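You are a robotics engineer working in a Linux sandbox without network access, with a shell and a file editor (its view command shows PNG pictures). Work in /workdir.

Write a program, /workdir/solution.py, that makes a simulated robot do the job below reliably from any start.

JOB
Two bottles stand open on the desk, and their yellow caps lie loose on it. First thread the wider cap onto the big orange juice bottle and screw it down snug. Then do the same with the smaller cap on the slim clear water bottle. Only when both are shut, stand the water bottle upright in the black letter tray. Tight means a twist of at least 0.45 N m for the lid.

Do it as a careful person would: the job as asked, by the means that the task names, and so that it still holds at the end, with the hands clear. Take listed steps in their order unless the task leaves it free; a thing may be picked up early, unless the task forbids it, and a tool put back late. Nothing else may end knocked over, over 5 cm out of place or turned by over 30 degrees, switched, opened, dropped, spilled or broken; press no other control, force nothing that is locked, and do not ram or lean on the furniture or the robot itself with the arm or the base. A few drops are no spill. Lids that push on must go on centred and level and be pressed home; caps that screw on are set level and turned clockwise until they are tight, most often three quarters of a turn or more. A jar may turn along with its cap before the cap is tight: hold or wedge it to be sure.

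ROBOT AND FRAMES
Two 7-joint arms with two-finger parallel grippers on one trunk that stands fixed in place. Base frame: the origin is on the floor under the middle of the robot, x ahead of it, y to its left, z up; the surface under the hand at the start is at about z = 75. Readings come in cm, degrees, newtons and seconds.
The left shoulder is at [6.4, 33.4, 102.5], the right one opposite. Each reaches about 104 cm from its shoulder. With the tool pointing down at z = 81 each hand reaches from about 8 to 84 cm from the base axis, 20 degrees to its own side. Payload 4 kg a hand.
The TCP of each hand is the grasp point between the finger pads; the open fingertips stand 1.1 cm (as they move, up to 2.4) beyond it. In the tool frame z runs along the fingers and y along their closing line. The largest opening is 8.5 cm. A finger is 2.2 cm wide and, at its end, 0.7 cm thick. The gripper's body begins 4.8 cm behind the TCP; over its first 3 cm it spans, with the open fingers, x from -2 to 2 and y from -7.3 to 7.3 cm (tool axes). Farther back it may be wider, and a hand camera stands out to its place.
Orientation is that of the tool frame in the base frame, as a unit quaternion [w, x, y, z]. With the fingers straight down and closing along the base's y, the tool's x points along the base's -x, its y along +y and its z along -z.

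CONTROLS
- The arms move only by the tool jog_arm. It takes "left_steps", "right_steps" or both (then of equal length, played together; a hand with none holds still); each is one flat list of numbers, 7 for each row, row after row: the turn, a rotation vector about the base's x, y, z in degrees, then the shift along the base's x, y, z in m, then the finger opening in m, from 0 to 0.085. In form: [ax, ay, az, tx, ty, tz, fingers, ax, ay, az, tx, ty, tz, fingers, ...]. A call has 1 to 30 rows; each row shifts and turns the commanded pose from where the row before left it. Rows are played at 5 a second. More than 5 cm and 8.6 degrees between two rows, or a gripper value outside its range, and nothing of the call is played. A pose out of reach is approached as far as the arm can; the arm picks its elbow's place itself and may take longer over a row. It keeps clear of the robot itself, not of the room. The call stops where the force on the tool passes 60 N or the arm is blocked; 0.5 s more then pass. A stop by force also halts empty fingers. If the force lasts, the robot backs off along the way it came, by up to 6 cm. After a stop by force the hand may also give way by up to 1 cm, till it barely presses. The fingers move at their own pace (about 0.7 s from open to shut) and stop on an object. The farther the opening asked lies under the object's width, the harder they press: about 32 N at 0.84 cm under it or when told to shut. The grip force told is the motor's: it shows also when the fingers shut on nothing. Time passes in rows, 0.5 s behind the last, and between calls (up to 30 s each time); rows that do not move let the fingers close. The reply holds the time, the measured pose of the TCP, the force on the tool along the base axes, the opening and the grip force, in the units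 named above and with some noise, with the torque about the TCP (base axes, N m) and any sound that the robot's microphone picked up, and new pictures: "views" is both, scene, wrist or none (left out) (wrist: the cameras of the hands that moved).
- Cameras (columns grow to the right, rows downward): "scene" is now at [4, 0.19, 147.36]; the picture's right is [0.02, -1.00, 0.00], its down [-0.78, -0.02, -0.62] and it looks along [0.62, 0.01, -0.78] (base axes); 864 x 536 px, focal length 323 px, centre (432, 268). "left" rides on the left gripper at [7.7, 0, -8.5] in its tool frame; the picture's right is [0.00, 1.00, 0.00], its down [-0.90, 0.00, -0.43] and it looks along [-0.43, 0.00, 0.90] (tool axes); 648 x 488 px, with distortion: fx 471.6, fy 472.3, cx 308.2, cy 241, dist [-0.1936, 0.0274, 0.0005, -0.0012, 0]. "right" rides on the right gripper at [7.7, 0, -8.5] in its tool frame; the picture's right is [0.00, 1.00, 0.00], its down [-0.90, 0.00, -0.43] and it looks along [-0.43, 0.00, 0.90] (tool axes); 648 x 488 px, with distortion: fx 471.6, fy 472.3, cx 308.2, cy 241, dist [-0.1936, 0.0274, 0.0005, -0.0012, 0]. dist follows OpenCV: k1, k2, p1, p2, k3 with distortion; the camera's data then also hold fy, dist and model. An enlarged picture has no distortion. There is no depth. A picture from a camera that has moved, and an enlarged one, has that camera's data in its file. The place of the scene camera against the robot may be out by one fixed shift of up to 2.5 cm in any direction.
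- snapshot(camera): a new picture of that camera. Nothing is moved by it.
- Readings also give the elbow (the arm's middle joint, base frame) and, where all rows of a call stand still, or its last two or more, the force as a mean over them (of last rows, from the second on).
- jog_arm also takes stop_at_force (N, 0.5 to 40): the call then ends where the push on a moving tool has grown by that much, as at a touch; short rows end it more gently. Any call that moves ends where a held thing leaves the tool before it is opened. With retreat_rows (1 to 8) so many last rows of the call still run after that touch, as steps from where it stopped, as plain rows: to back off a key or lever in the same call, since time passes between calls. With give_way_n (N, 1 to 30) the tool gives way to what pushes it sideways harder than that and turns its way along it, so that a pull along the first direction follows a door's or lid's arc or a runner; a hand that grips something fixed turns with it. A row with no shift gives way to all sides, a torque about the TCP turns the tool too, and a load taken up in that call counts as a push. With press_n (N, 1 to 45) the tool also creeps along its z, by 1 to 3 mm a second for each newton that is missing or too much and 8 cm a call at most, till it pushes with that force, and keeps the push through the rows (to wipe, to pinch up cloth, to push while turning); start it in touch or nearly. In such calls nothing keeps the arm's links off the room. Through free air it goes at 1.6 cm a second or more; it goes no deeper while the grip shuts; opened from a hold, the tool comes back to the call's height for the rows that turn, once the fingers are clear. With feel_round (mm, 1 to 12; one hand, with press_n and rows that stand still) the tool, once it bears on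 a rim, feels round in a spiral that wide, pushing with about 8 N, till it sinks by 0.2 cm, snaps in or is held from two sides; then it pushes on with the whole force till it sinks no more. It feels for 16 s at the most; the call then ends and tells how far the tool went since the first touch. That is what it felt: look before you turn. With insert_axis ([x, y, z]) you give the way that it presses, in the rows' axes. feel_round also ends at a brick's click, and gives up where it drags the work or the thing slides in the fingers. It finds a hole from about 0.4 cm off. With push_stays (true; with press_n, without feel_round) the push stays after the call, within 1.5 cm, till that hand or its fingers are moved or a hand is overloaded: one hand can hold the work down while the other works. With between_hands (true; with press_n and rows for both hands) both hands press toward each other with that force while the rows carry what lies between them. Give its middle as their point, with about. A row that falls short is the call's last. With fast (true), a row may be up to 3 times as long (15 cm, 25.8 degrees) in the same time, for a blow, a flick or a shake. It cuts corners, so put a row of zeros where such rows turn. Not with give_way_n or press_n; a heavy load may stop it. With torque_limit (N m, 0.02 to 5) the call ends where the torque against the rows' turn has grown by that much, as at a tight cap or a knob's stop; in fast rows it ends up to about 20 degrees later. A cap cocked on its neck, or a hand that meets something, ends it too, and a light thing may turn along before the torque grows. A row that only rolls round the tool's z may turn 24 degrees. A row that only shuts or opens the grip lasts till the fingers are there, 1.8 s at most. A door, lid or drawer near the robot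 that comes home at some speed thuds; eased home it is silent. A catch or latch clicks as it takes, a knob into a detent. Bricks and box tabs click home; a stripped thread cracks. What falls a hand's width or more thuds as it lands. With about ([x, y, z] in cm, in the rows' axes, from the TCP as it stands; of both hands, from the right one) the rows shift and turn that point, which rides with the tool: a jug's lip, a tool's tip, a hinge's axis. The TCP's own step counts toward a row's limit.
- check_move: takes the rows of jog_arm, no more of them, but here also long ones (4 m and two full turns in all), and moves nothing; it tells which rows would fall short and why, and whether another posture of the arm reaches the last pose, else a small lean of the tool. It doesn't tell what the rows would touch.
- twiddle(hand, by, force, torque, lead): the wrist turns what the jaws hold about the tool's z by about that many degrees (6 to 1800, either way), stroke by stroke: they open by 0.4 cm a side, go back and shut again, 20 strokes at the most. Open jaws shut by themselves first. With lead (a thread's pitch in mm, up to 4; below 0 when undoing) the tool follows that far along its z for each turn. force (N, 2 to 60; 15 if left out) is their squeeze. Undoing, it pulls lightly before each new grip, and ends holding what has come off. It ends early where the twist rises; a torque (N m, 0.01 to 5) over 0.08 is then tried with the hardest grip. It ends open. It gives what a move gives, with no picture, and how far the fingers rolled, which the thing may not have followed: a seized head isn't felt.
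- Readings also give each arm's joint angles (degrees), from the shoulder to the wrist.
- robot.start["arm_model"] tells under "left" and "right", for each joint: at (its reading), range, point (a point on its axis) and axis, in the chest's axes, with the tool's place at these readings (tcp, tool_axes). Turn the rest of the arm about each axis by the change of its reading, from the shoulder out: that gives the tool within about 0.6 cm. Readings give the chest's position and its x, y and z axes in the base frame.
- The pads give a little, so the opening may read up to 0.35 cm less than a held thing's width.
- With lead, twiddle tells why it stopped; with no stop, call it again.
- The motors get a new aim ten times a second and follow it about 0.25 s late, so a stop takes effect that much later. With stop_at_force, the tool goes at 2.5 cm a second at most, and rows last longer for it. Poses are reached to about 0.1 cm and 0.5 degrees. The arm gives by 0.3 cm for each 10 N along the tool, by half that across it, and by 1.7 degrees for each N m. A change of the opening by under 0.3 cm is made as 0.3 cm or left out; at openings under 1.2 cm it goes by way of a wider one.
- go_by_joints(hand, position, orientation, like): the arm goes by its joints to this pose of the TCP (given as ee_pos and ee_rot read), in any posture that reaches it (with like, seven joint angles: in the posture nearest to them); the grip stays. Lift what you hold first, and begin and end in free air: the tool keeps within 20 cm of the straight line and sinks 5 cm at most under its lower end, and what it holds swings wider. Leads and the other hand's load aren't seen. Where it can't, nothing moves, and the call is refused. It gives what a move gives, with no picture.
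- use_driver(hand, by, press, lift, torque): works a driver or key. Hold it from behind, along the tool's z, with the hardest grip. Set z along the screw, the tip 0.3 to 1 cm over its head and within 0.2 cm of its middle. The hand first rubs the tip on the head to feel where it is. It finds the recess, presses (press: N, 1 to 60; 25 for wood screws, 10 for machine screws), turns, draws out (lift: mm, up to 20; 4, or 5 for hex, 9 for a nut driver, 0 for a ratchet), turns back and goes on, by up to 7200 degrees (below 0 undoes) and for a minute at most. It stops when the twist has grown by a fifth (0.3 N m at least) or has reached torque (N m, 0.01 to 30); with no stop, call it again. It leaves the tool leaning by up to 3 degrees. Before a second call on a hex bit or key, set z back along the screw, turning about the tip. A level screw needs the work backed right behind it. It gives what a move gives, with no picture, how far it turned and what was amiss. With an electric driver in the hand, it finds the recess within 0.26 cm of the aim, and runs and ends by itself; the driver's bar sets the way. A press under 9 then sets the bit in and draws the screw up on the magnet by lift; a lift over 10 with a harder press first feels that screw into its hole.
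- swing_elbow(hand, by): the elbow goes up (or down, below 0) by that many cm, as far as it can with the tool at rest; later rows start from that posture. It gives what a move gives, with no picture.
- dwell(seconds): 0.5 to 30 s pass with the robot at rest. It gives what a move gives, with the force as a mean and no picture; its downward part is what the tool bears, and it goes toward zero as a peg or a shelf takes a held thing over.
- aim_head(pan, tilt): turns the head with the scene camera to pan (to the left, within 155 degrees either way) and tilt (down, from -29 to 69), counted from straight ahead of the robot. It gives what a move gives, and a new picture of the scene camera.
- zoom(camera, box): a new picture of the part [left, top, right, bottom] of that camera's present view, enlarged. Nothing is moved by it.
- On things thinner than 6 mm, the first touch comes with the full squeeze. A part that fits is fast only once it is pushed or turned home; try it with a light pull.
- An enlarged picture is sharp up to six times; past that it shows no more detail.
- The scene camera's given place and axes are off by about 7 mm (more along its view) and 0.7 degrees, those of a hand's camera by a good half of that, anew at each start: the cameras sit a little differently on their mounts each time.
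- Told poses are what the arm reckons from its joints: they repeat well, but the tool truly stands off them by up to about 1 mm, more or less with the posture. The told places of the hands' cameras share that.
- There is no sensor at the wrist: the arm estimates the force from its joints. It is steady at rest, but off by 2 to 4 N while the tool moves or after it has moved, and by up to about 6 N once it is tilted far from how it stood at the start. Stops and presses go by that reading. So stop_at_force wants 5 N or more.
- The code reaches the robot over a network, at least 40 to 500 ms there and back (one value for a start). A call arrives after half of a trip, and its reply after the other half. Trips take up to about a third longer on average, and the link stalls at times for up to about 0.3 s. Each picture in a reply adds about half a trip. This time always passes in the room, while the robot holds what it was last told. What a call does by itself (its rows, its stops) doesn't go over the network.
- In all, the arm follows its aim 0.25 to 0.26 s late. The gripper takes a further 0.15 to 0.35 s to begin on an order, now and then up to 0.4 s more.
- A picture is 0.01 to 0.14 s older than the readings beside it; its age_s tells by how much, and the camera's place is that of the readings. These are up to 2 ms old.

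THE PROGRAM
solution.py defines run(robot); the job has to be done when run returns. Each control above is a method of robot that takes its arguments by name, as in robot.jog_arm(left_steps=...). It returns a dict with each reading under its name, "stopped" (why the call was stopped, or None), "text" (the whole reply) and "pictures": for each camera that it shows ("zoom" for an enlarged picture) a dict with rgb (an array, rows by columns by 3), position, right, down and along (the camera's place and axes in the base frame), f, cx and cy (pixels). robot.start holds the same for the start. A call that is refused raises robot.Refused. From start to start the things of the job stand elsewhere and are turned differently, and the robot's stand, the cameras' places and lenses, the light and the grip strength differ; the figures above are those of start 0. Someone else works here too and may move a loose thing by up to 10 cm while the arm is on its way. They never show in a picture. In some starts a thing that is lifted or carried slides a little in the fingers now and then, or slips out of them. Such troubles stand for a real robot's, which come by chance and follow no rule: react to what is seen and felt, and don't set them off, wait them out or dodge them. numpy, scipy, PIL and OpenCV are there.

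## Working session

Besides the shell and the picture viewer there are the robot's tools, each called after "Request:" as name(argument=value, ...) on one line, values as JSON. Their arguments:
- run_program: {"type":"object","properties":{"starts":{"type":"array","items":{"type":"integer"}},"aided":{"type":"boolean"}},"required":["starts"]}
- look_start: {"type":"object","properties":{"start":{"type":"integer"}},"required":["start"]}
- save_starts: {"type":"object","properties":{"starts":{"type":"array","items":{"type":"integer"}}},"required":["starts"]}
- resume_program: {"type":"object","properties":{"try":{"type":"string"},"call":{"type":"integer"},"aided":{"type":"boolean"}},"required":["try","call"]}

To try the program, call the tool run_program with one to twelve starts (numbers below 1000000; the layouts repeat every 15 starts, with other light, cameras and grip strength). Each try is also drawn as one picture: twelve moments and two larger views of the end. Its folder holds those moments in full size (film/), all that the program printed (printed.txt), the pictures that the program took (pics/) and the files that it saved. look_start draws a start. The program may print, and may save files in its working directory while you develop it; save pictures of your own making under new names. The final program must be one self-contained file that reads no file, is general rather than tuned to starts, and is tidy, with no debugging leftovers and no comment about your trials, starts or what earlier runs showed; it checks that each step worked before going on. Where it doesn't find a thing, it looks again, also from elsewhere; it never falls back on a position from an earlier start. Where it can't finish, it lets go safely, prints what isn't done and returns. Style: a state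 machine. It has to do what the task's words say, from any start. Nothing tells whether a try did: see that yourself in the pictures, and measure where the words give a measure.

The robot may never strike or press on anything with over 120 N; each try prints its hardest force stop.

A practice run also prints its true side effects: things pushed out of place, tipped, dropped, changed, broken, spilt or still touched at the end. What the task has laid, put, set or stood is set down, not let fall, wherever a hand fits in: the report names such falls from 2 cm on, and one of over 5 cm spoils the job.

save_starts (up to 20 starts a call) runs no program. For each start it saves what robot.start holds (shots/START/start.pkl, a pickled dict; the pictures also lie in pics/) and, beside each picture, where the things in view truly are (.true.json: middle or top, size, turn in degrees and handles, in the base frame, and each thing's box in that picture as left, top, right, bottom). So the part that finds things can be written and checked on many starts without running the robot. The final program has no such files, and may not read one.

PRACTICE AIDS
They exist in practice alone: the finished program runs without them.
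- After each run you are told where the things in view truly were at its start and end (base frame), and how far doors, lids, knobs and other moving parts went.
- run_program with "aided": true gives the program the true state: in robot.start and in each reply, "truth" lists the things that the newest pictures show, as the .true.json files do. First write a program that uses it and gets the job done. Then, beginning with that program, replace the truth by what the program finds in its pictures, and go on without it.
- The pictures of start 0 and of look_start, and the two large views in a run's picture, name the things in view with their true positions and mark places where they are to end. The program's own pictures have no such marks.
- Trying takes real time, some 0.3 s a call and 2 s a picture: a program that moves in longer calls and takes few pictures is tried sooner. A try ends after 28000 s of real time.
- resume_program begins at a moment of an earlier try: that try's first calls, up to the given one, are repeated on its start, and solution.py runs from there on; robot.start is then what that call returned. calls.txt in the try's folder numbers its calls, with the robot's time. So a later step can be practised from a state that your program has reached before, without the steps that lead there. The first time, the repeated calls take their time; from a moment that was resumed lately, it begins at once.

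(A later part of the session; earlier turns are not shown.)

```bash
cd /workdir && cat src/c_geometry.py
```

```text
# ---------------------------------------------------------------- the arms' geometry

SHOULDER = {"left": np.array([6.0, 33.0, 102.5]), "right": np.array([6.0, -33.0, 102.5])}
JOINT_SENSE = {"left": np.array([-1, 1, 1, 1, 1, 1, 1]), "right": np.array([1, 1, -1, 1, -1, 1, -1])}
JOINT_LOW = np.array([-175.0, -126.0, -175.0, 12.0, -175.0, -117.0, -175.0])
JOINT_HIGH = np.array([175.0, 126.0, 175.0, 145.0, 175.0, 117.0, 175.0])
TRUNK, UPPER_ARM, FOREARM, HAND = 9.0, 42.1, 31.4, 30.95
FLANGE = np.diag([-1.0, -1.0, 1.0])
SWIVELS = np.radians(np.arange(-75.0, 76.0, 15.0))
OPEN = 8.5
FINGER_REACH = 2.22


def euler_angles(matrix, sign):
    """z-y-z angles of rotation matrices, with the middle one of the given sign."""
    return np.degrees(np.stack([np.arctan2(sign * matrix[:, 1, 2], sign * matrix[:, 0, 2]),
                                sign * np.arccos(np.clip(matrix[:, 2, 2], -1.0, 1.0)),
                                np.arctan2(sign * matrix[:, 2, 1], -sign * matrix[:, 2, 0])], axis=1))


def postures(side, position, rotation):
    """Joint angles that give a pose: one row for each elbow swivel and branch. None if out of reach."""
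    wrist = position - HAND * rotation[:, 2] - SHOULDER[side]
    span = np.linalg.norm(wrist)
    bend = (span ** 2 - UPPER_ARM ** 2 - FOREARM ** 2) / (2.0 * UPPER_ARM * FOREARM)
    if abs(bend) > 0.999:
        return None
    along = wrist / span
    across = np.cross(along, UP) / np.linalg.norm(np.cross(along, UP))
    outward = np.outer(np.cos(SWIVELS), np.cross(across, along)) + np.outer(np.sin(SWIVELS), across)
    foot = (UPPER_ARM ** 2 - FOREARM ** 2 + span ** 2) / (2.0 * span)
    upper = (foot * along + math.sqrt(UPPER_ARM ** 2 - foot ** 2) * outward) / UPPER_ARM
    hinge = np.cross(outward, along)
    frame = np.stack([np.cross(hinge, upper), hinge, upper], axis=2)
    elbow = math.degrees(math.acos(bend))
    in_forearm = np.swapaxes(frame @ turned("y", elbow), 1, 2) @ rotation @ FLANGE
    rows = [np.column_stack([euler_angles(frame, first), np.full(len(SWIVELS), elbow), euler_angles(in_forearm, last)])
            for first in (1, -1) for last in (1, -1)]
    return np.concatenate(rows) * JOINT_SENSE[side]


def hand_spheres(gap):
    """Spheres (x, y, z, radius) in the tool frame that cover the gripper, its camera and the wrist."""
    half = gap / 2.0
    paired = [(0.0, half + 0.7, 1.0, 1.3), (0.0, half + 0.8, -1.0, 1.4), (0.0, half + 1.7, -3.0, 2.0),
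              (0.0, 5.2, -5.5, 2.2), (0.0, 5.2, -7.5, 2.2), (5.7, 2.5, -15.5, 2.5)]
    single = [(0.0, 0.0, -7.5, 2.8), (-4.2, 0.0, -9.4, 2.1), (-4.2, 0.0, -11.2, 2.1), (8.0, 0.0, -10.2, 2.4),
              (0.0, 0.0, -12.0, 4.0), (0.0, 0.0, -15.0, 4.0), (0.0, 0.0, -18.0, 4.3), (0.0, 0.0, -22.0, 5.0),
              (0.0, 0.0, -26.0, 5.5), (0.0, 0.0, -31.0, 6.5)]
    return np.array(paired + [(x, -y, z, r) for x, y, z, r in paired] + single)


def skeleton(side, joints):
    """Elbow, wrist and tool axes for rows of joint angles."""
    q = np.atleast_2d(joints) * JOINT_SENSE[side]
    upper = turned("z", q[:, 0]) @ turned("y", q[:, 1]) @ turned("z", q[:, 2])
    fore = upper @ turned("y", q[:, 3])
    elbow = SHOULDER[side] + UPPER_ARM * upper[:, :, 2]
    rotation = fore @ turned("z", q[:, 4]) @ turned("y", q[:, 5]) @ turned("z", q[:, 6]) @ FLANGE
    return elbow, elbow + FOREARM * fore[:, :, 2], rotation


def body(side, joints, gap):
    """Centres and radii of spheres that cover an arm, for rows of joint angles."""
    elbow, wrist, rotation = skeleton(side, joints)
    hand = hand_spheres(gap)
    centres = [wrist[:, None] + (hand[:, :3] + HAND * UP) @ np.swapaxes(rotation, 1, 2)]
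    for start, end, shares in ((elbow, wrist, (0.0, 0.25, 0.5, 0.75)), (SHOULDER[side], elbow, (0.45, 0.65, 0.85))):
        centres += [(start + share * (end - start))[:, None] for share in shares]
    return np.concatenate(centres, axis=1), np.concatenate([hand[:, 3], np.full(7, 7.5)])


class Desk:
    """What is known to stand on the desk."""

    def __init__(self, things):
        self.things = things
        self.tray_xy, self.tray_yaw = None, 0.0

    def standing(self, but=()):
        return [thing for thing in self.things if thing.xy is not None and thing not in but]

    def outside_tray(self, points):
        """Level distance of points from the tray's walls; below 0 inside them."""
        if self.tray_xy is None:
            return np.full(np.shape(points)[:-1], 50.0)
        beyond = np.abs((points[..., :2] - self.tray_xy) @ turned("z", self.tray_yaw)[:2, :2]) - TRAY_HALF
        return np.linalg.norm(np.maximum(beyond, 0.0), axis=-1) + np.minimum(beyond.max(axis=-1), 0.0)

    def clearance(self, centres, radii, but=()):
        """Least room between each row of spheres and the things, the tray and the partition."""
        x, y, z = np.moveaxis(centres, -1, 0)
        partition = max([84.0] + [thing.xy[0] + thing.radius + 3.0 for thing in self.standing()])
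        rooms = [np.hypot(np.maximum(partition - x, 0.0), np.maximum(z - PARTITION_TOP, 0.0)),
                 np.hypot(np.maximum(self.outside_tray(centres), 0.0), np.maximum(z - TRAY_RIM, 0.0))]
        for thing in self.standing(but):
            heights, widths = thing.outline
            aside = np.hypot(x - thing.xy[0], y - thing.xy[1]) - np.interp(z - 0.4 * radii, heights, widths)
            rooms.append(np.hypot(np.maximum(aside, 0.0), np.maximum(z - heights[-1], 0.0)))
        return (np.min(rooms, axis=0) - radii).min(axis=-1)

    def floor_room(self, points, thing, tray=True):
        """Level room that thing would have round it, standing at each of points."""
        rooms = [np.linalg.norm(points - other.xy, axis=-1) - other.radius for other in self.standing([thing])]
        rooms.append(self.outside_tray(points) - 1.0 if tray else np.full(np.shape(points)[:-1], 50.0))
        return np.min(rooms, axis=0) - thing.radius

    def route(self, thing, goal, tray=True):
        """Corners of a way along which thing passes its neighbours, or None."""
        needed = min(2.5, self.floor_room(thing.xy, thing, tray) - 0.1, self.floor_room(goal, thing, tray) - 0.1)
        detours = [[thing.xy + reach * heading(angle)] for reach in (6, 12, 18, 24) for angle in range(0, 360, 20)]
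        ways = [[thing.xy] + via + [goal] for via in [[]] + detours if all(28.0 < p[0] < 78.0 for p in via)]
        for way in sorted(ways, key=lambda corners: sum(map(distance, corners, corners[1:]))):
            points = np.concatenate([np.linspace(a, b, 30) for a, b in zip(way, way[1:])])
            if self.floor_room(points, thing, tray).min() >= needed:
                return way
        return None


def room_between(first, second):
    """Least room between each row of the spheres first and all the spheres second."""
    gaps = np.linalg.norm(first[0][:, :, None] - second[0].reshape(-1, 3), axis=-1)
    return (gaps - first[1][:, None] - np.resize(second[1], gaps.shape[-1])).min(axis=(1, 2))


def fit(desk, side, poses, gap, but=(), others=None, rolling=False):
    """The postures in which an arm can pass through poses, best first, as (merit, joint angles at each pose).

    With rolling, the last joint is left out of account: the hand finds its own way round.
    """
    chain = [postures(side, *pose) for pose in poses]
    if any(rows is None for rows in chain):
        return []
    chain = np.stack(chain, axis=1)
    checked = chain * np.append(np.ones(6), not rolling)
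    slack = np.minimum(checked - JOINT_LOW, JOINT_HIGH - checked).min(axis=(1, 2))
    smooth = np.abs(np.diff(checked, axis=1)).max(axis=(1, 2), initial=0.0) < 45.0
    usable = np.flatnonzero((slack > 6.0) & smooth)
    if not len(usable):
        return []
    spheres = body(side, chain[usable].reshape(-1, 7), gap)
    to_trunk = (np.linalg.norm(spheres[0][..., :2], axis=-1) - TRUNK - spheres[1]).min(axis=-1)
    room = np.minimum(desk.clearance(*spheres, but), to_trunk)
    if others is not None:
        room = np.minimum(room, room_between(spheres, others))
    room = room.reshape(len(usable), -1).min(axis=1)
    swivel = np.abs(np.degrees(SWIVELS))[usable % len(SWIVELS)]
    wrist_bend = np.abs(chain[usable, :, 5]).min(axis=1)
    merit = (6.0 * np.minimum(room, 4.0) + 0.6 * np.minimum(slack[usable], 25.0) - 0.12 * swivel
             + 0.3 * np.minimum(wrist_bend, 40.0) - 0.04 * np.abs(chain[usable, 0, :5]).sum(axis=1))
    return [(merit[i], chain[usable[i]]) for i in np.argsort(-merit) if room[i] >= 1.0]


# ---------------------------------------------------------------- planning

TRAVEL_HEIGHT = DESK + 36.0
PASSING_HEIGHT = DESK + 28.5
HOLD_PITCH = 12.0
TUMBLE = {Lie.UPTURNED: 90.0, Lie.ON_EDGE: 45.0}   # how far a cap is tipped; from its edge it falls the rest


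@dataclass
class Plan:
    """A way for one arm: it starts in free air at pose, in the posture joints[0]."""
    merit: float
    side: str
    pose: tuple
    joints: np.ndarray
    yaw: float = 0.0


def best_first(plans):
    return sorted(plans, key=lambda plan: -plan.merit)


def plans_through(desk, side, poses, gap, yaw=0.0, bonus=0.0, **limits):
    return [Plan(merit + bonus, side, poses[0], joints, yaw) for merit, joints in fit(desk, side, poses, gap, **limits)]


def along(corners, rotation):
    """Poses every few centimetres along straight lines between corners."""
    legs = [np.linspace(a, b, 2 + int(np.linalg.norm(b - a) / 7.0))[1:] for a, b in zip(corners, corners[1:])]
    return [(point, rotation) for point in np.concatenate([corners[:1]] + legs)]


def hover(side, xy, rotation, height=TRAVEL_HEIGHT):
    """A place in free air over xy, drawn towards the shoulder as far as the arm's reach needs."""
    point = at_height(xy, height)
    wrist = point - HAND * rotation[:, 2] - SHOULDER[side]
    excess = np.hypot(*wrist[:2]) - math.sqrt(69.0 ** 2 - wrist[2] ** 2)
    point[:2] -= max(excess, 0.0) * heading(bearing(wrist))
    return point


def grip_point(thing, xy, rotation):
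    """Where the TCP stands when the fingertips take thing at xy from above."""
    fingers = rotation[:, 2]
    return at_height(xy, thing.grip_height + 0.7 + 0.9 * np.hypot(*fingers[:2])) - (FINGER_REACH - 0.7) * fingers


def opening_for(thing):
    return OPEN if isinstance(thing, Bottle) else thing.width + 2.2


def park_plans(desk, side):
    outward = math.copysign(1.0, SHOULDER[side][1])
    pose = (np.array([30.0, 58.0 * outward, TRAVEL_HEIGHT + 5.0]), attitude(45.0 * outward))
    return plans_through(desk, side, [pose], OPEN)


def look_plans(desk, side, xy, height=TRAVEL_HEIGHT):
    """Ways to show the hand's camera the place xy from above."""
    pitch, back = (90.0, 4.0) if distance(xy, SHOULDER[side]) < 60.0 else (65.0, 10.0)
    plans = []
    for turn in (-35.0, 35.0):
        yaw = bearing(xy - SHOULDER[side][:2]) + turn
        rotation = attitude(yaw, pitch)
        plans += plans_through(desk, side, [(hover(side, xy - back * heading(yaw), rotation, height), rotation)], OPEN)
    return best_first(plans)


def coming_down(side, point, rotation):
    """Corners of the way from free air down to point."""
    return [hover(side, point, rotation), at_height(point, PASSING_HEIGHT), point]


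def grip_yaws(thing, facing):
    """The ways that the fingers may point when they take thing: a cap on its edge only along its axis."""
    if thing.lie is Lie.ON_EDGE:
        return [thing.axis, thing.axis + 180.0]
    return facing + np.arange(-150.0, 181.0, 30.0)


def carry_plans(desk, thing, way, lift):
    """Ways for either hand to take thing from above and carry it, raised by lift, along the corners of way."""
    plans = []
    pitches = (90.0, 65.0, 45.0) if isinstance(thing, Bottle) else (90.0, 72.0, 55.0, 108.0, 125.0)
    for side, pitch in itertools.product(SHOULDER, pitches):
        facing = bearing(way[0] - SHOULDER[side][:2])
        for yaw in grip_yaws(thing, facing):
            rotation, turn = attitude(yaw, pitch), abs((yaw - facing + 180.0) % 360.0 - 180.0)
            points = [grip_point(thing, xy, rotation) for xy in way]
            corners = (coming_down(side, points[0], rotation) + [point + lift * UP for point in points]
                       + coming_down(side, points[-1], rotation)[::-1])
            if turn < 91.0 or distance(corners[0], points[0]) < 3.0:
                plans += plans_through(desk, side, along(corners, rotation), opening_for(thing), but=[thing],
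                                       bonus=-0.15 * abs(pitch - 90.0) - 0.03 * turn)[:3]
    return best_first(plans)


def tumble_plans(desk, cap, xy):
    """Ways for either hand to take cap at xy and to tip it towards the plan's yaw, about the fingers' closing line."""
    yaws, pitches = (cap.open_ends(), (45.0, 67.0, 90.0)) if cap.lie is Lie.ON_EDGE else (range(0, 360, 20), (45.0,))
    plans = []
    for side, yaw, pitch, roll in itertools.product(SHOULDER, yaws, pitches, (0.0, 180.0)):
        rotations = [attitude(yaw, pitch + tipped, roll) for tipped in np.linspace(0.0, TUMBLE[cap.lie], 6)]
        tipping = [(grip_point(cap, xy, rotation), rotation) for rotation in rotations]
        down, up = (along(coming_down(side, *pose), pose[1]) for pose in (tipping[0], tipping[-1]))
        plans += plans_through(desk, side, down + tipping + up[::-1], opening_for(cap), yaw, but=[cap])[:2]
    return best_first(plans)


def hold_way(bottle, xy, yaw):
    """The steadying hand's way in: from free air to behind the neck, round the neck, down to the shoulder."""
    ahead = heading(yaw)
    return [at_height(xy - 17.0 * ahead, TRAVEL_HEIGHT - 2.0), at_height(xy - 7.0 * ahead, bottle.hold_height + 5.5),
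            at_height(xy, bottle.hold_height + 2.5), at_height(xy, bottle.hold_height)]


def hold_plans(desk, bottle, xy):
    plans = []
    for yaw in range(-180, 180, 12):
        poses = along(hold_way(bottle, xy, yaw), attitude(yaw, HOLD_PITCH))
        plans += plans_through(desk, "left", poses, OPEN, yaw, but=[bottle])[:2]
    return best_first(plans)


def holder_spheres(joints):
    """The steadying arm without its fingers, which are meant to be close to the other hand."""
    centres, radii = body("left", joints, OPEN)
    apart = np.append(hand_spheres(OPEN)[:, 2] < -8.0, np.full(7, True))
    return centres[:, apart], radii[apart]


def rolled(position, yaw):
    return [(position, attitude(yaw + turn)) for turn in range(0, 360, 60)]


def capper_plans(desk, bottle, xy, holder):
    """Ways for the right hand to come over the neck and to turn there, with the other arm's spheres at holder."""
    yaw = bearing(xy - SHOULDER["right"][:2]) + 90.0
    rotation = attitude(yaw)
    poses = ([(hover("right", xy, rotation), rotation), (at_height(xy, PASSING_HEIGHT), rotation)]
             + rolled(at_height(xy, bottle.seat + 2.2), yaw))
    return plans_through(desk, "right", poses, bottle.cap.width, but=[bottle], others=holder, rolling=True)


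def pick_yaws(desk, cap, cap_xy, neck_xy, holder):
    """Turns of the upright right hand, best first, at which it can fetch cap from cap_xy past the other arm."""
    over = at_height(cap_xy, PASSING_HEIGHT)
    limits = dict(but=[cap], others=holder, rolling=True)
    if not fit(desk, "right", rolled(over, 0.0), OPEN, **limits):
        return []
    found = []
    for yaw in range(0, 360, 20):
        rotation = attitude(yaw)
        corners = [at_height(neck_xy, PASSING_HEIGHT), over, grip_point(cap, cap_xy, rotation)]
        found += [(merit - 0.03 * abs(joints[-1, 6]), yaw) for merit, joints in
                  fit(desk, "right", along(corners, rotation), opening_for(cap), **limits)[:1]]
    return [yaw for _, yaw in sorted(found, reverse=True)]


def stances(desk, bottle, xy):
    """The best few ways to steady bottle at xy that leave the right hand room to screw."""
    if postures("right", at_height(xy, PASSING_HEIGHT + 1.0), attitude(0.0)) is None:
        return []
    found = []
    for plan in hold_plans(desk, bottle, xy)[:10]:
        cappers = capper_plans(desk, bottle, xy, holder_spheres(plan.joints[-1]))
        if cappers:
            plan.merit += cappers[0].merit
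            found.append(plan)
    return best_first(found)


def free_spots(desk, thing, room):
    """Places well inside the desk where thing would have room round it, nearest first."""
    grid = np.stack(np.meshgrid(np.arange(36.0, 69.0, 3.0), np.arange(-48.0, 25.0, 3.0)), axis=-1).reshape(-1, 2)
    return sorted(grid[desk.floor_room(grid, thing) > room], key=lambda xy: distance(xy, thing.xy))
```

```bash
cd /workdir && cat src/b_vision.py; cat dev/spy.py; sed -n 105,125p runs/032_start47/log.txt | cut -c1-260; cat runs/032_start47/printed.txt
```

```text
# ---------------------------------------------------------------- seeing

COMPASS = np.array([heading(angle) for angle in range(0, 360, 10)])


def white_balance(rgb):
    """Channel gains that turn the mostly grey room grey."""
    pixels = rgb[::4, ::4].reshape(-1, 3).astype(np.float32) + 1.0
    pixels = pixels[pixels[:, 1] >= np.percentile(pixels[:, 1], 40)]
    return (1.0 / np.median(pixels / pixels[:, 1:2], axis=0)).astype(np.float32)


@dataclass
class Sighting:
    xy: np.ndarray
    radius: float
    support: float
    axis: float = None   # the bearing of the axis of a cap that stands on its edge


class View:
    """One picture with its camera's data."""

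    def __init__(self, picture, gains):
        self.data = picture
        self.origin = np.asarray(picture["position"], float)
        self.axes = np.array([picture["right"], picture["down"], picture["along"]], float)
        self.height, self.width = picture["rgb"].shape[:2]
        self.rgb = picture["rgb"].astype(np.float32) * gains
        red, green, blue = cv2.split(cv2.GaussianBlur(self.rgb, (0, 0), 0.8))
        not_orange = (green - blue) - 0.55 * (red - blue)
        not_green = (red - blue) - 0.75 * (green - blue)
        self.yellow = np.clip(np.minimum(5.0 * not_orange, 2.5 * not_green) / (red + 25.0), 0.0, 0.8)

    def project(self, points):
        """Pixel places of points; those that the lens can't show land far outside."""
        local = (np.asarray(points, float) - self.origin) @ self.axes.T
        depth = np.maximum(local[..., 2], 1e-3)
        x, y = local[..., 0] / depth, local[..., 1] / depth
        r2 = x * x + y * y
        if self.data.get("dist") is not None:
            k1, k2, p1, p2, k3 = self.data["dist"]
            radial = 1.0 + r2 * (k1 + r2 * (k2 + r2 * k3))
            x, y = (x * radial + 2 * p1 * x * y + p2 * (r2 + 2 * x * x),
                    y * radial + 2 * p2 * x * y + p1 * (r2 + 2 * y * y))
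        pixels = np.stack([self.data["f"] * x + self.data["cx"],
                           self.data.get("fy", self.data["f"]) * y + self.data["cy"]], axis=-1)
        pixels[(local[..., 2] < 1.0) | (r2 > 4.0)] = -1e4
        return pixels

    def inside(self, pixels, margin=0.0):
        return ((pixels[..., 0] >= margin) & (pixels[..., 0] <= self.width - 1 - margin)
                & (pixels[..., 1] >= margin) & (pixels[..., 1] <= self.height - 1 - margin))

    def sample(self, image, points):
        """Values of image at a two-dimensional array of points."""
        pixels = self.project(points).astype(np.float32)
        return cv2.remap(image, pixels[..., 0], pixels[..., 1], cv2.INTER_LINEAR)

    def measure(self, mark, xy):
        """Fits the outline of a yellow cylinder that stands about at xy.

        A ring's far side shows only through the glass, which bends it, so that side is left out.
        A cap may seem a little taller or flatter than it is without that telling on its radius.
        """
        facing = bearing(self.origin[:2] - xy)
        round_it = np.radians(np.linspace(-102.0, 102.0, 48) if mark.hollow else np.arange(-180.0, 180.0, 5.0))
        normals = np.stack([np.cos(round_it + math.radians(facing)), np.sin(round_it + math.radians(facing))], axis=1)
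        slant = 0.0 if mark.hollow else distance(self.origin, xy) / max(self.origin[2] - mark.high, 1.0)
        design = np.column_stack([normals, np.ones(len(normals)), slant * np.abs(np.cos(round_it))])
        xy, radius, support = np.array(xy, float), mark.radius, 0.0
        pixel = np.linalg.norm(self.origin - at_height(xy, mark.high)) / self.data["f"]
        blur = max(0.04, 0.7 * pixel)
        for span in np.array([0.7, 0.45, 0.3, 0.3]) + 0.2 * min(slant, 3.0):
            offsets = np.arange(-span - 0.2, span + 0.2, 0.02)
            near_side = ((self.origin[:2] - xy - radius * normals) * normals).sum(axis=1) > 0
            points = np.empty((len(normals), len(offsets), 3))
            points[..., :2] = xy + normals[:, None] * (radius + offsets)[None, :, None]
            points[..., 2] = np.where(near_side, mark.low, mark.high)[:, None]
            rays = cv2.GaussianBlur(self.sample(self.yellow, points), (0, 0), blur / 0.02, sigmaY=0.7)
            outermost = np.maximum.accumulate(rays[:, ::-1], axis=1)[:, ::-1]
            fall = -np.gradient(outermost, axis=1) * (np.abs(offsets) <= span)
            edge = offsets[fall.argmax(axis=1)]
            drop = fall.max(axis=1) * 2.5 * blur / 0.02
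            seen = (drop > 0.05) & self.inside(self.project(points[:, -1]))
            if seen.sum() < 14:
                return Sighting(xy, radius, 0.0)
            weight = strength = seen * np.minimum(drop, 0.25)
            for scale in (0.3, 0.15, 0.08, 0.05, 0.05):
                normal_matrix = design.T @ (design * weight[:, None]) + np.diag([1e-3, 1e-3, 0.02, 0.05])
                step = np.linalg.solve(normal_matrix, design.T @ (weight * edge))
                misfit = edge - design @ step
                weight = strength / (1.0 + (misfit / max(scale * (1.0 + 0.5 * slant), 0.5 * pixel)) ** 2) ** 2
            xy, radius = xy + step[:2], radius + step[2]
            support = float(np.mean(seen & (np.abs(misfit) < max(0.1 if mark.hollow else 0.14 + 0.05 * slant, pixel))))
        if mark.hollow:
            xy = xy + (radius - mark.radius) * heading(facing)
        return Sighting(xy, radius, support)

    def candidates(self, mark, area):
        """Places within area where the picture is yellow about as mark would make it, likeliest first."""
        cell = 0.15
        xs, ys = np.meshgrid(np.arange(*area[:2], cell), np.arange(*area[2:], cell), indexing="ij")
        plane = np.stack([xs, ys, np.full_like(xs, 0.35 * mark.low + 0.65 * mark.high)], axis=-1)
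        top_view = np.minimum(self.sample(self.yellow, plane) / 0.3, 1.0)
        span = np.arange(-24, 25) * cell
        rim = np.hypot(*np.meshgrid(span, span)) - mark.radius
        body, around = rim < 0.0, (rim > 0.6) & (rim < 1.3)
        if mark.hollow:
            top_view = cv2.morphologyEx(top_view, cv2.MORPH_TOPHAT, np.ones((7, 7), np.uint8))
            body, around = (rim > -0.4) & (rim < 0.15), around | (rim < -0.85)
        score = cv2.filter2D(top_view, -1, (body / body.sum() - around / around.sum()).astype(np.float32))
        for _ in range(8):
            peak = np.unravel_index(score.argmax(), score.shape)
            if score[peak] < (0.07 if mark.hollow else 0.3):
                return
            yield plane[peak][:2]
            score[np.hypot(xs - xs[peak], ys - ys[peak]) < 2.0] = 0.0

    def find(self, mark, near=None, within=14.0):
        """The best sighting of mark, on the whole desk or round a place, or None."""
        area = SEARCH_AREA if near is None else np.repeat(near, 2) + within * np.array([-1.0, 1.0, -1.0, 1.0])
        for xy in itertools.chain([] if near is None else [near], self.candidates(mark, area)):
            sighting = self.measure(mark, xy)
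            if self.matches(mark, sighting, 0.11 if near is None else 0.15):
                return sighting
        return None

    def filled(self, mark, xy):
        """The share of yellow well inside the outline of mark."""
        span = np.linspace(-0.5, 0.5, 9) * mark.radius
        inner = np.stack(np.meshgrid(xy[0] + span, xy[1] + span, [mark.low, mark.high]), axis=-1).reshape(9, -1, 3)
        return float(np.minimum(self.sample(self.yellow, inner) / 0.2, 1.0).mean())

    def matches(self, mark, sighting, leeway):
        """Whether a fitted outline has the size of mark, and is hollow or filled like it."""
        return (sighting.support >= 0.6 and abs(sighting.radius / mark.radius - 1.0) < leeway
                and (self.filled(mark, sighting.xy) < 0.55) == mark.hollow)

    def lie(self, mark, sighting):
        """How a cap lies, seen from above: open side up, it is much darker within its rim than on it."""
        if sighting.axis is not None:
            return Lie.ON_EDGE
        shares = np.linspace(0.55, 1.1, 12)
        rings = sighting.xy + mark.radius * shares[:, None, None] * COMPASS
        red = self.sample(self.rgb[..., 0], np.dstack([rings, np.full(rings.shape[:2], mark.high)]))
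        shade = np.median(red[shares < 0.87].min(axis=0) / (red[shares > 0.83].max(axis=0) + 1.0))
        return Lie.UPTURNED if shade < 0.72 else Lie.UPRIGHT

    def find_on_edge(self, mark, near=None):
        """A sighting of a cap that stands on its edge, right below the camera or round a place, or None.

        Yellow patches are compared with the outlines that the cap would show at each turn of its axis.
        """
        radius, half, rounding, cell = mark.radius + 0.08, (mark.high - mark.low) / 2.0, 0.2, 0.08
        centre = at_height(self.origin if near is None else near, DESK + radius)
        span = np.arange(-22.0, 22.0, cell) if near is None else np.arange(-8.0, 8.0, cell)
        plane = centre + np.dstack(np.meshgrid(span, span, 0.0, indexing="ij"))
        patches, _ = cv2.findContours((self.sample(self.yellow, plane) > 0.15).astype(np.uint8),
                                      cv2.RETR_EXTERNAL, cv2.CHAIN_APPROX_SIMPLE)
        axes = np.arange(0.0, 180.0, 3.0)
        rims = np.array([[end * (half - rounding), *(radius - rounding) * way] for end in (-1, 1) for way in COMPASS])
        design = np.column_stack([COMPASS, np.ones(len(COMPASS))])
        for patch in patches:
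            if not 3.0 * radius * half < cv2.contourArea(patch) * cell ** 2 < 8.0 * radius ** 2:
                continue
            outline = plane[patch[:, 0, 1], patch[:, 0, 0]] - self.origin
            middle = (outline.min(axis=0) + outline.max(axis=0)) / 2.0
            rays = middle + rims @ np.swapaxes(turned("z", axes), 1, 2)
            shadows = rays[..., :2] * middle[2] / rays[..., 2:]
            excess = (outline[:, :2] @ COMPASS.T).max(axis=0) - (shadows @ COMPASS.T).max(axis=1) - rounding
            steps, misfits = np.linalg.lstsq(design, excess.T, rcond=None)[:2]
            best = misfits.argmin()
            if misfits[best] / len(COMPASS) < (0.08 if near is None else 0.12) ** 2 and abs(steps[2, best]) < 0.18:
                return Sighting((self.origin + middle)[:2] + steps[:2, best], radius, 1.0, axes[best])
        return None

    def find_tray(self):
        """Middle and turn of the dark rectangle on the light desk, or None."""
        xs, ys = np.meshgrid(np.arange(0.0, 105.0), np.arange(-80.0, 85.0), indexing="ij")
        plane = np.stack([xs, ys, np.full_like(xs, (TRAY_FLOOR + TRAY_RIM) / 2.0)], axis=-1)
        light, shown = self.sample(self.rgb.mean(axis=2), plane), self.inside(self.project(plane))
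        dark = np.where(shown, np.clip(3.0 - 4.5 * light / np.percentile(light[shown], 70), 0.0, 1.0), 0.3)
        span = np.arange(-28.0, 29.0)
        offsets = np.stack(np.meshgrid(span, span, indexing="ij"), axis=-1)
        best = (0.45, None)
        for yaw in range(0, 180, 5):
            beyond = (np.abs(offsets @ turned("z", yaw)[:2, :2]) - TRAY_HALF).max(axis=-1)
            inner, around = (beyond < 0.5) * (1.0 + (beyond > -4.0)), (beyond > 1.5) & (beyond < 5.5)
            score = cv2.filter2D(dark, -1, inner / inner.sum() - around / around.sum()) * ((xs > 24) & (xs < 82))
            peak = np.unravel_index(score.argmax(), score.shape)
            if score[peak] > best[0]:
                best = (score[peak], (plane[peak][:2], float(yaw)))
        return best[1]




# ---- dev only: log truth and calls
_run = run


class _Spy:
    def __init__(s, robot):
        s._r = robot; s.start = robot.start; s.Refused = robot.Refused; s._last = {}; s._n = 0; s._rd = robot.start
        s._log = open('log.txt', 'w'); s._note(robot.start)
        s.start = dict(s.start); s.start['pictures'] = dict(s.start.get('pictures') or {})
        for c in ('scene', 'left', 'right'):
            if c not in s.start['pictures']: s.start['pictures'][c] = robot.snapshot(camera=c)['pictures'][c]

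    def _note(s, r):
        for t in r.get('truth') or []:
            if t['name'][:5] == 'lette' and 'top' not in t: continue
            k = t['name'][:5] + (str(sorted(t['size'])[1]) if t['name'] == 'lid' else '')
            p = np.array(t.get('centre', t.get('top')), float); v = (p, t.get('yaw'), t.get('tilt'))
            o = s._last.get(k)
            if o is None or np.abs(o[0] - p).max() > 0.15 or (v[1] is not None and abs((o[1] - v[1] + 180) % 360 - 180) > 3) or (v[2] is not None and abs(o[2] - v[2]) > 1):
                s._last[k] = v; m = f"      truth #{s._n} {k} {p.tolist()} yaw {v[1]} tilt {v[2]}"
                s._log.write(m + '\n')

    def __getattr__(s, name):
        f = getattr(s._r, name)

        def g(**k):
            r = f(**k); s._n += 1
            o = {a: b for a, b in k.items() if not a.endswith('_steps')}
            hs = [h for h in ('left', 'right') if h + '_steps' in k or k.get('hand') == h]
            m = f"#{s._n} {name} {o if name != 'go_by_joints' else np.round(k['like']).tolist()}"
            if 'clock' in r:
                s._rd = r; m += f" t={r['clock']:.1f}"
                for h in hs:
                    m += f" {h} n={len(k.get(h + '_steps', [])) // 7} p={r[h + '_ee_pos']} g={r[h + '_finger_gap']}/{r[h + '_grasp_force']} F={r[h + '_wrist_force']} Tz={r[h + '_wrist_torque'][2]} q={np.round(r[h + '_joint angles']).astype(int).tolist()}"
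                for h in ('left', 'right'):
                    if h not in hs: m += f" ({h[0]} {r[h + '_ee_pos']} {r[h + '_finger_gap']} Fz={r[h + '_wrist_force'][2]} Tz={r[h + '_wrist_torque'][2]})"
                ex = [l for l in r['text'].split('\n') if l and not l.startswith(('left', 'right', 'chest', 'head', 'clock', 'truth', 'stops so far'))]
                if ex: m += ' || ' + ' | '.join(ex)[:400]
            s._log.write(m + '\n'); s._note(r); s._log.flush()
            return r
        return g


def run(robot):
    import builtins, functools
    spy = _Spy(robot)
    globals()['print'] = lambda *a: (builtins.print(*a), builtins.print('>>>', *a, file=spy._log))
    def wrap(name):
        f = getattr(Job, name)
        @functools.wraps(f)
        def g(self):
            print(f"[{self.rig.readings['clock']:.0f} s] {name}", *[t.xy.round(1) for t in self.desk.standing()] if name == 'choose' else [])
            return f(self)
        setattr(Job, name, g)
    names = list(vars(Job)); [wrap(n) for n in names[names.index('survey'):] if callable(getattr(Job, n)) and not n.startswith('_')]
    f0 = Job.slide_of_cap
    def sl(self):
        s = f0(self)
        if abs(s) > 0.1: print('SLIDE', round(s, 2))
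        return s
    Job.slide_of_cap = sl
    _run(spy)
#78 jog_arm {} t=157.4 right n=3 p=[46.13, -16.96, 111.05] g=8.47/0.0 F=[0.6, -1.2, -0.8] Tz=0.06 q=[-20, 43, -95, 74, 45, 105, 72] (l [46.34, -17.18, 91.65] 6.01 Fz=21.7 Tz=-0.65)
#79 jog_arm {'press_n': 6.6, 'insert_axis': [0, 0, -1]} t=160.4 left n=12 p=[46.34, -17.19, 91.69] g=5.96/35.2 F=[2.8, -1.9, 6.6] Tz=-0.36 q=[19, 60, -7, 86, -84, 73, -35] (r [46.16, -16.98, 111.03] 8.47 Fz=-0.7 Tz=0.06)
#80 jog_arm {} t=163.3 left n=3 p=[46.35, -17.23, 91.88] g=8.51/0.1 F=[1.3, 0.3, -0.6] Tz=-0.11 q=[19, 60, -7, 86, -84, 73, -35] (r [46.17, -16.98, 111.03] 8.47 Fz=-0.7 Tz=0.06)
#81 jog_arm {} t=164.5 left n=3 p=[46.23, -16.86, 92.84] g=8.51/0.0 F=[1.4, -1.7, -2.7] Tz=-0.48 q=[19, 58, -7, 87, -84, 73, -36] (r [46.16, -16.98, 111.03] 8.47 Fz=-0.2 Tz=0.04)
#82 jog_arm {} t=165.7 left n=3 p=[46.24, -16.98, 93.4] g=8.51/0.1 F=[0.7, -0.3, -1.4] Tz=-0.02 q=[19, 58, -7, 87, -84, 73, -37] (r [46.17, -16.98, 111.03] 8.47 Fz=-0.2 Tz=0.04)
#83 jog_arm {} t=167.7 left n=7 p=[48.44, -10.42, 96.57] g=8.51/0.0 F=[3.5, -1.8, -1.3] Tz=-0.53 q=[13, 54, -5, 87, -78, 79, -40] (r [46.17, -16.97, 111.03] 8.47 Fz=-0.1 Tz=0.04)
#84 jog_arm {} t=170.7 left n=12 p=[51.47, -1.3, 108.95] g=8.51/0.1 F=[3.2, -1.5, -0.3] Tz=-0.6 q=[4, 44, -2, 81, -72, 92, -54] (r [46.16, -16.98, 111.03] 8.47 Fz=-0.2 Tz=0.03)
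>>> [171 s] choose [ 46.2 -17.1] [67.1 -1. ] [39.9 -5.6]
>>> [171 s] bring_near
#85 go_by_joints [-110.0, 18.0, -88.0, 81.0, 18.0, 98.0, 159.0] t=176.2 right n=0 p=[29.98, -58.04, 115.99] g=8.47/0.2 F=[2.4, -1.8, 0.7] Tz=0.01 q=[-105, 20, -85, 79, 20, 98, 158] (l [51.47, -1.31, 108.94] 8.51 Fz=0.0 Tz=-0.61)
#86 go_by_joints [22.0, 41.0, -0.0, 41.0, -15.0, 78.0, -143.0] t=181.4 left n=0 p=[66.71, -0.45, 111.01] g=8.51/0.1 F=[1.0, -0.6, 0.2] Tz=-0.12 q=[23, 40, 2, 41, -17, 78, -142] (r [30.0, -58.02, 115.98] 8.47 Fz=0.0 Tz=0.06)
#87 jog_arm {} t=182.6 left n=3 p=[66.72, -0.44, 110.99] g=8.51/0.0 F=[1.5, -0.5, 0.8] Tz=-0.12 q=[23, 40, 2, 41, -17, 78, -142] (r [30.0, -58.02, 115.98] 8.47 Fz=0.3 Tz=0.07)
#88 jog_arm {} t=184.2 left n=5 p=[66.78, -0.48, 103.52] g=8.51/0.1 F=[1.8, -0.4, -0.2] Tz=-0.12 q=[23, 40, 1, 55, -18, 65, -138] (r [30.0, -58.02, 115.98] 8.47 Fz=0.1 Tz=0.07)
#89 jog_arm {'stop_at_force': 15.0} t=185.4 left n=3 p=[66.75, -0.49, 103.98] g=8.51/0.0 F=[1.5, 0.2, 0.1] Tz=-0.12 q=[23, 40, 2, 55, -18, 66, -138] (r [30.0, -58.02, 115.98] 8.47 Fz=0.2 Tz=0.06)
#90 snapshot {'camera': 'left'}
#91 jog_arm {'stop_at_force': 15.0} t=188.0 left n=4 p=[66.23, -0.09, 100.46] g=8.51/0.0 F=[1.2, 0.5, 0.8] Tz=-0.1 q=[22, 40, 1, 62, -18, 59, -136] (r [30.0, -58.02, 115.98] 8.47 Fz=0.0 Tz=0.06)
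#92 snapshot {'camera': 'left'}
#93 jog_arm {} t=189.3 left n=3 p=[66.22, 0.04, 100.45] g=8.51/0.1 F=[0.6, -0.5, 1.1] Tz=-0.2 q=[22, 40, 1, 62, -18, 59, -136] (r [30.0, -58.02, 115.98] 8.47 Fz=0.1 Tz=0.07)
#94 jog_arm {'stop_at_force': 9.0} t=193.1 left n=16 p=[66.23, -0.01, 96.92] g=8.51/0.1 F=[0.3, 1.8, 1.1] Tz=-0.04 q=[22, 41, -1, 66, -18, 54, -135] (r [30.0, -58.02, 115.98] 8.47 Fz=0.0 Tz=0.06)
#95 jog_arm {} t=195.3 left n=3 p=[66.24, 0.01, 96.97] g=2.6/43.1 F=[0.8, 1.8, 2.2] Tz=-0.08 q=[22, 41, -1, 66, -18, 54, -135] (r [30.0, -58.02, 115.98] 8.47 Fz=0.1 Tz=0.07)
      truth #95 water [66.9, -0.7, 85.7] yaw 97.0 tilt 1
[0 s] survey
[23 s] choose [ 46.1 -17.5] [67.1 -1. ] [ 41.7 -29.5] [39.9 -5.6]
[23 s] steady
[71 s] fetch_cap
[102 s] seat_cap
[115 s] screw_down
[127 s] tighten
The wide cap is on the juice bottle, tightened with 0.80 N m.
[149 s] let_go
[171 s] choose [ 46.2 -17.1] [67.1 -1. ] [39.9 -5.6]
[171 s] bring_near
[209 s] choose [ 46.2 -17.1] [57. -3.] [39.9 -5.6]
[209 s] steady
steady: the hand missed the water bottle
[253 s] recover
[265 s] survey
[289 s] choose [ 46.  -17.7] [57.4 -3.6] [39.7 -5.5]
[289 s] steady
steady: the hand missed the water bottle
[329 s] recover
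[341 s] survey
[364 s] choose [ 46.1 -17.7] [57.4 -3.6] [39.7 -5.5]
[364 s] steady
steady: the hand missed the water bottle
[403 s] recover
[415 s] survey
[439 s] choose [ 46.  -17.6] [57.4 -3.6] [39.7 -5.5]
[439 s] steady
steady: the hand missed the water bottle
[478 s] recover
[489 s] survey
[513 s] choose [ 46.  -17.7] [57.3 -3.6] [39.6 -5.5]
[513 s] steady
steady: the hand missed the water bottle
[552 s] give_up
Not done: the water bottle isn't shut tight; the water bottle doesn't stand in the tray.
```

```bash
cd /workdir && grep -n "^#11[0-9] \|^#12[0-5] \|truth #1[12]" runs/032_start47/log.txt | cut -c1-330; ls runs/032_start47 runs/032_start47/film; cat shots/2/pics/*scene*.true.json | head -80
```

```text
145:#110 go_by_joints [-13.0, 35.0, 0.0, 98.0, -76.0, 87.0, -47.0] t=242.4 left n=0 p=[55.27, 13.87, 108.96] g=8.47/0.0 F=[1.3, -1.1, -0.1] Tz=-0.2 q=[-14, 35, 0, 98, -76, 87, -47] (r [57.63, -2.74, 103.52] 5.39 Fz=-0.5 Tz=0.01)
146:#111 jog_arm {} t=245.2 left n=11 p=[56.37, 3.94, 98.49] g=8.47/0.0 F=[1.8, 0.2, 1.8] Tz=-0.11 q=[-4, 47, -5, 101, -86, 74, -33] (r [57.63, -2.74, 103.52] 5.39 Fz=-0.4 Tz=0.01)
147:#112 snapshot {'camera': 'right'}
148:#113 jog_arm {} t=247.4 left n=7 p=[57.24, -3.09, 95.41] g=8.51/0.0 F=[1.7, -1.0, 0.8] Tz=-0.19 q=[2, 51, -8, 99, -92, 68, -31] (r [57.63, -2.75, 103.52] 5.39 Fz=-1.0 Tz=0.0)
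149:#114 snapshot {'camera': 'right'}
150:#115 jog_arm {} t=248.9 left n=4 p=[57.2, -3.1, 92.99] g=8.47/0.1 F=[1.7, -0.3, 1.8] Tz=-0.13 q=[2, 54, -8, 98, -93, 68, -28] (r [57.63, -2.74, 103.52] 5.39 Fz=-1.0 Tz=0.01)
151:#116 snapshot {'camera': 'right'}
152:#117 jog_arm {} t=250.9 left n=3 p=[57.21, -3.1, 93.01] g=4.4/0.0 F=[1.8, -0.6, 2.0] Tz=-0.23 q=[2, 54, -8, 99, -93, 68, -27] (r [57.63, -2.74, 103.52] 5.39 Fz=-1.0 Tz=0.01)
153:#118 jog_arm {} t=253.2 left n=3 p=[57.23, -3.05, 93.05] g=3.17/20.2 F=[2.0, -0.1, 4.1] Tz=-0.14 q=[2, 54, -8, 99, -93, 68, -27] (r [57.62, -2.74, 103.52] 5.39 Fz=-1.1 Tz=0.0) || heard: crack
156:#119 jog_arm {} t=255.0 right n=6 p=[55.12, -4.25, 111.02] g=5.39/0.0 F=[0.8, -0.6, -0.7] Tz=-0.01 q=[17, 42, -41, 40, 28, 104, 78] (l [57.23, -3.05, 93.05] 3.17 Fz=4.2 Tz=-0.13)
157:#120 jog_arm {} t=256.8 right n=3 p=[55.12, -4.25, 111.02] g=8.51/0.0 F=[0.9, -0.7, -0.6] Tz=-0.02 q=[17, 42, -41, 40, 28, 104, 78] (l [57.23, -3.05, 93.05] 3.17 Fz=4.3 Tz=-0.15)
158:#121 jog_arm {} t=258.8 left n=3 p=[57.2, -3.09, 92.93] g=8.51/0.1 F=[1.5, -0.6, 0.0] Tz=-0.27 q=[2, 54, -8, 99, -93, 68, -27] (r [55.13, -4.25, 111.01] 8.51 Fz=-0.7 Tz=-0.01)
159:#122 jog_arm {} t=260.2 left n=4 p=[57.23, -3.1, 95.49] g=8.51/0.0 F=[3.0, -0.6, -0.2] Tz=-0.4 q=[2, 51, -8, 99, -92, 68, -30] (r [55.13, -4.25, 111.01] 8.51 Fz=-0.6 Tz=-0.02)
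160:#123 jog_arm {} t=262.2 left n=7 p=[56.38, 3.96, 98.44] g=8.51/0.1 F=[2.2, -2.8, 0.0] Tz=-0.31 q=[-4, 47, -5, 101, -86, 75, -32] (r [55.13, -4.25, 111.01] 8.51 Fz=-0.8 Tz=-0.02)
161:#124 jog_arm {} t=265.0 left n=11 p=[55.3, 13.83, 108.97] g=8.51/0.0 F=[3.2, -1.4, 0.6] Tz=-0.48 q=[-14, 36, -2, 98, -76, 87, -46] (r [55.13, -4.26, 111.01] 8.47 Fz=-1.0 Tz=-0.02)
163:#125 go_by_joints [17.0, 18.0, 88.0, 81.0, -18.0, 98.0, -157.0] t=271.4 left n=0 p=[30.05, 57.98, 115.98] g=8.51/0.1 F=[-1.0, -0.4, -0.9] Tz=0.04 q=[22, 16, 92, 82, -16, 98, -157] (r [55.13, -4.26, 111.01] 8.47 Fz=-0.5 Tz=0.07)
runs/032_start47:
calls.txt
film
film.png
log.txt
pics
printed.txt
solution.py

runs/032_start47/film:
00_0s.png
01_23s.png
02_60s.png
03_91s.png
04_115s.png
05_146s.png
06_195s.png
07_257s.png
08_320s.png
09_399s.png
10_478s.png
11_576s.png
{"time_s": 0.0, "things": [{"name": "orange juice bottle", "centre": [46.5, -17.1, 85.4], "size": [8.2, 8.2, 20.8], "yaw": -67.0, "tilt": 0, "foot_top_z": [75.0, 95.8], "box": [553, 239, 626, 328]}, {"name": "water bottle", "centre": [67.1, -0.6, 85.6], "size": [6.4, 6.4, 21.3], "yaw": 97.0, "tilt": 0, "foot_top_z": [75.0, 96.3], "box": [492, 140, 531, 228]}, {"name": "letter tray", "top": [59.9, 24.0, 75.4], "size": [24.0, 33.0], "yaw": -115.0}, {"name": "lid", "centre": [40.0, -5.0, 75.6], "size": [3.2, 3.2, 1.3], "yaw": 90.0, "tilt": 0, "foot_top_z": [75.0, 76.3], "box": [503, 316, 520, 334]}, {"name": "letter tray", "centre": [59.9, 24.0, 78.2], "size": [25.5, 34.5, 6.5], "yaw": -115.0, "tilt": 0, "foot_top_z": [75.0, 81.5], "box": [295, 152, 484, 302]}, {"name": "lid", "centre": [42.0, -29.0, 75.7], "size": [4.1, 4.1, 1.5], "yaw": 90.0, "tilt": 0, "foot_top_z": [75.0, 76.5], "box": [627, 330, 652, 352]}]}
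```

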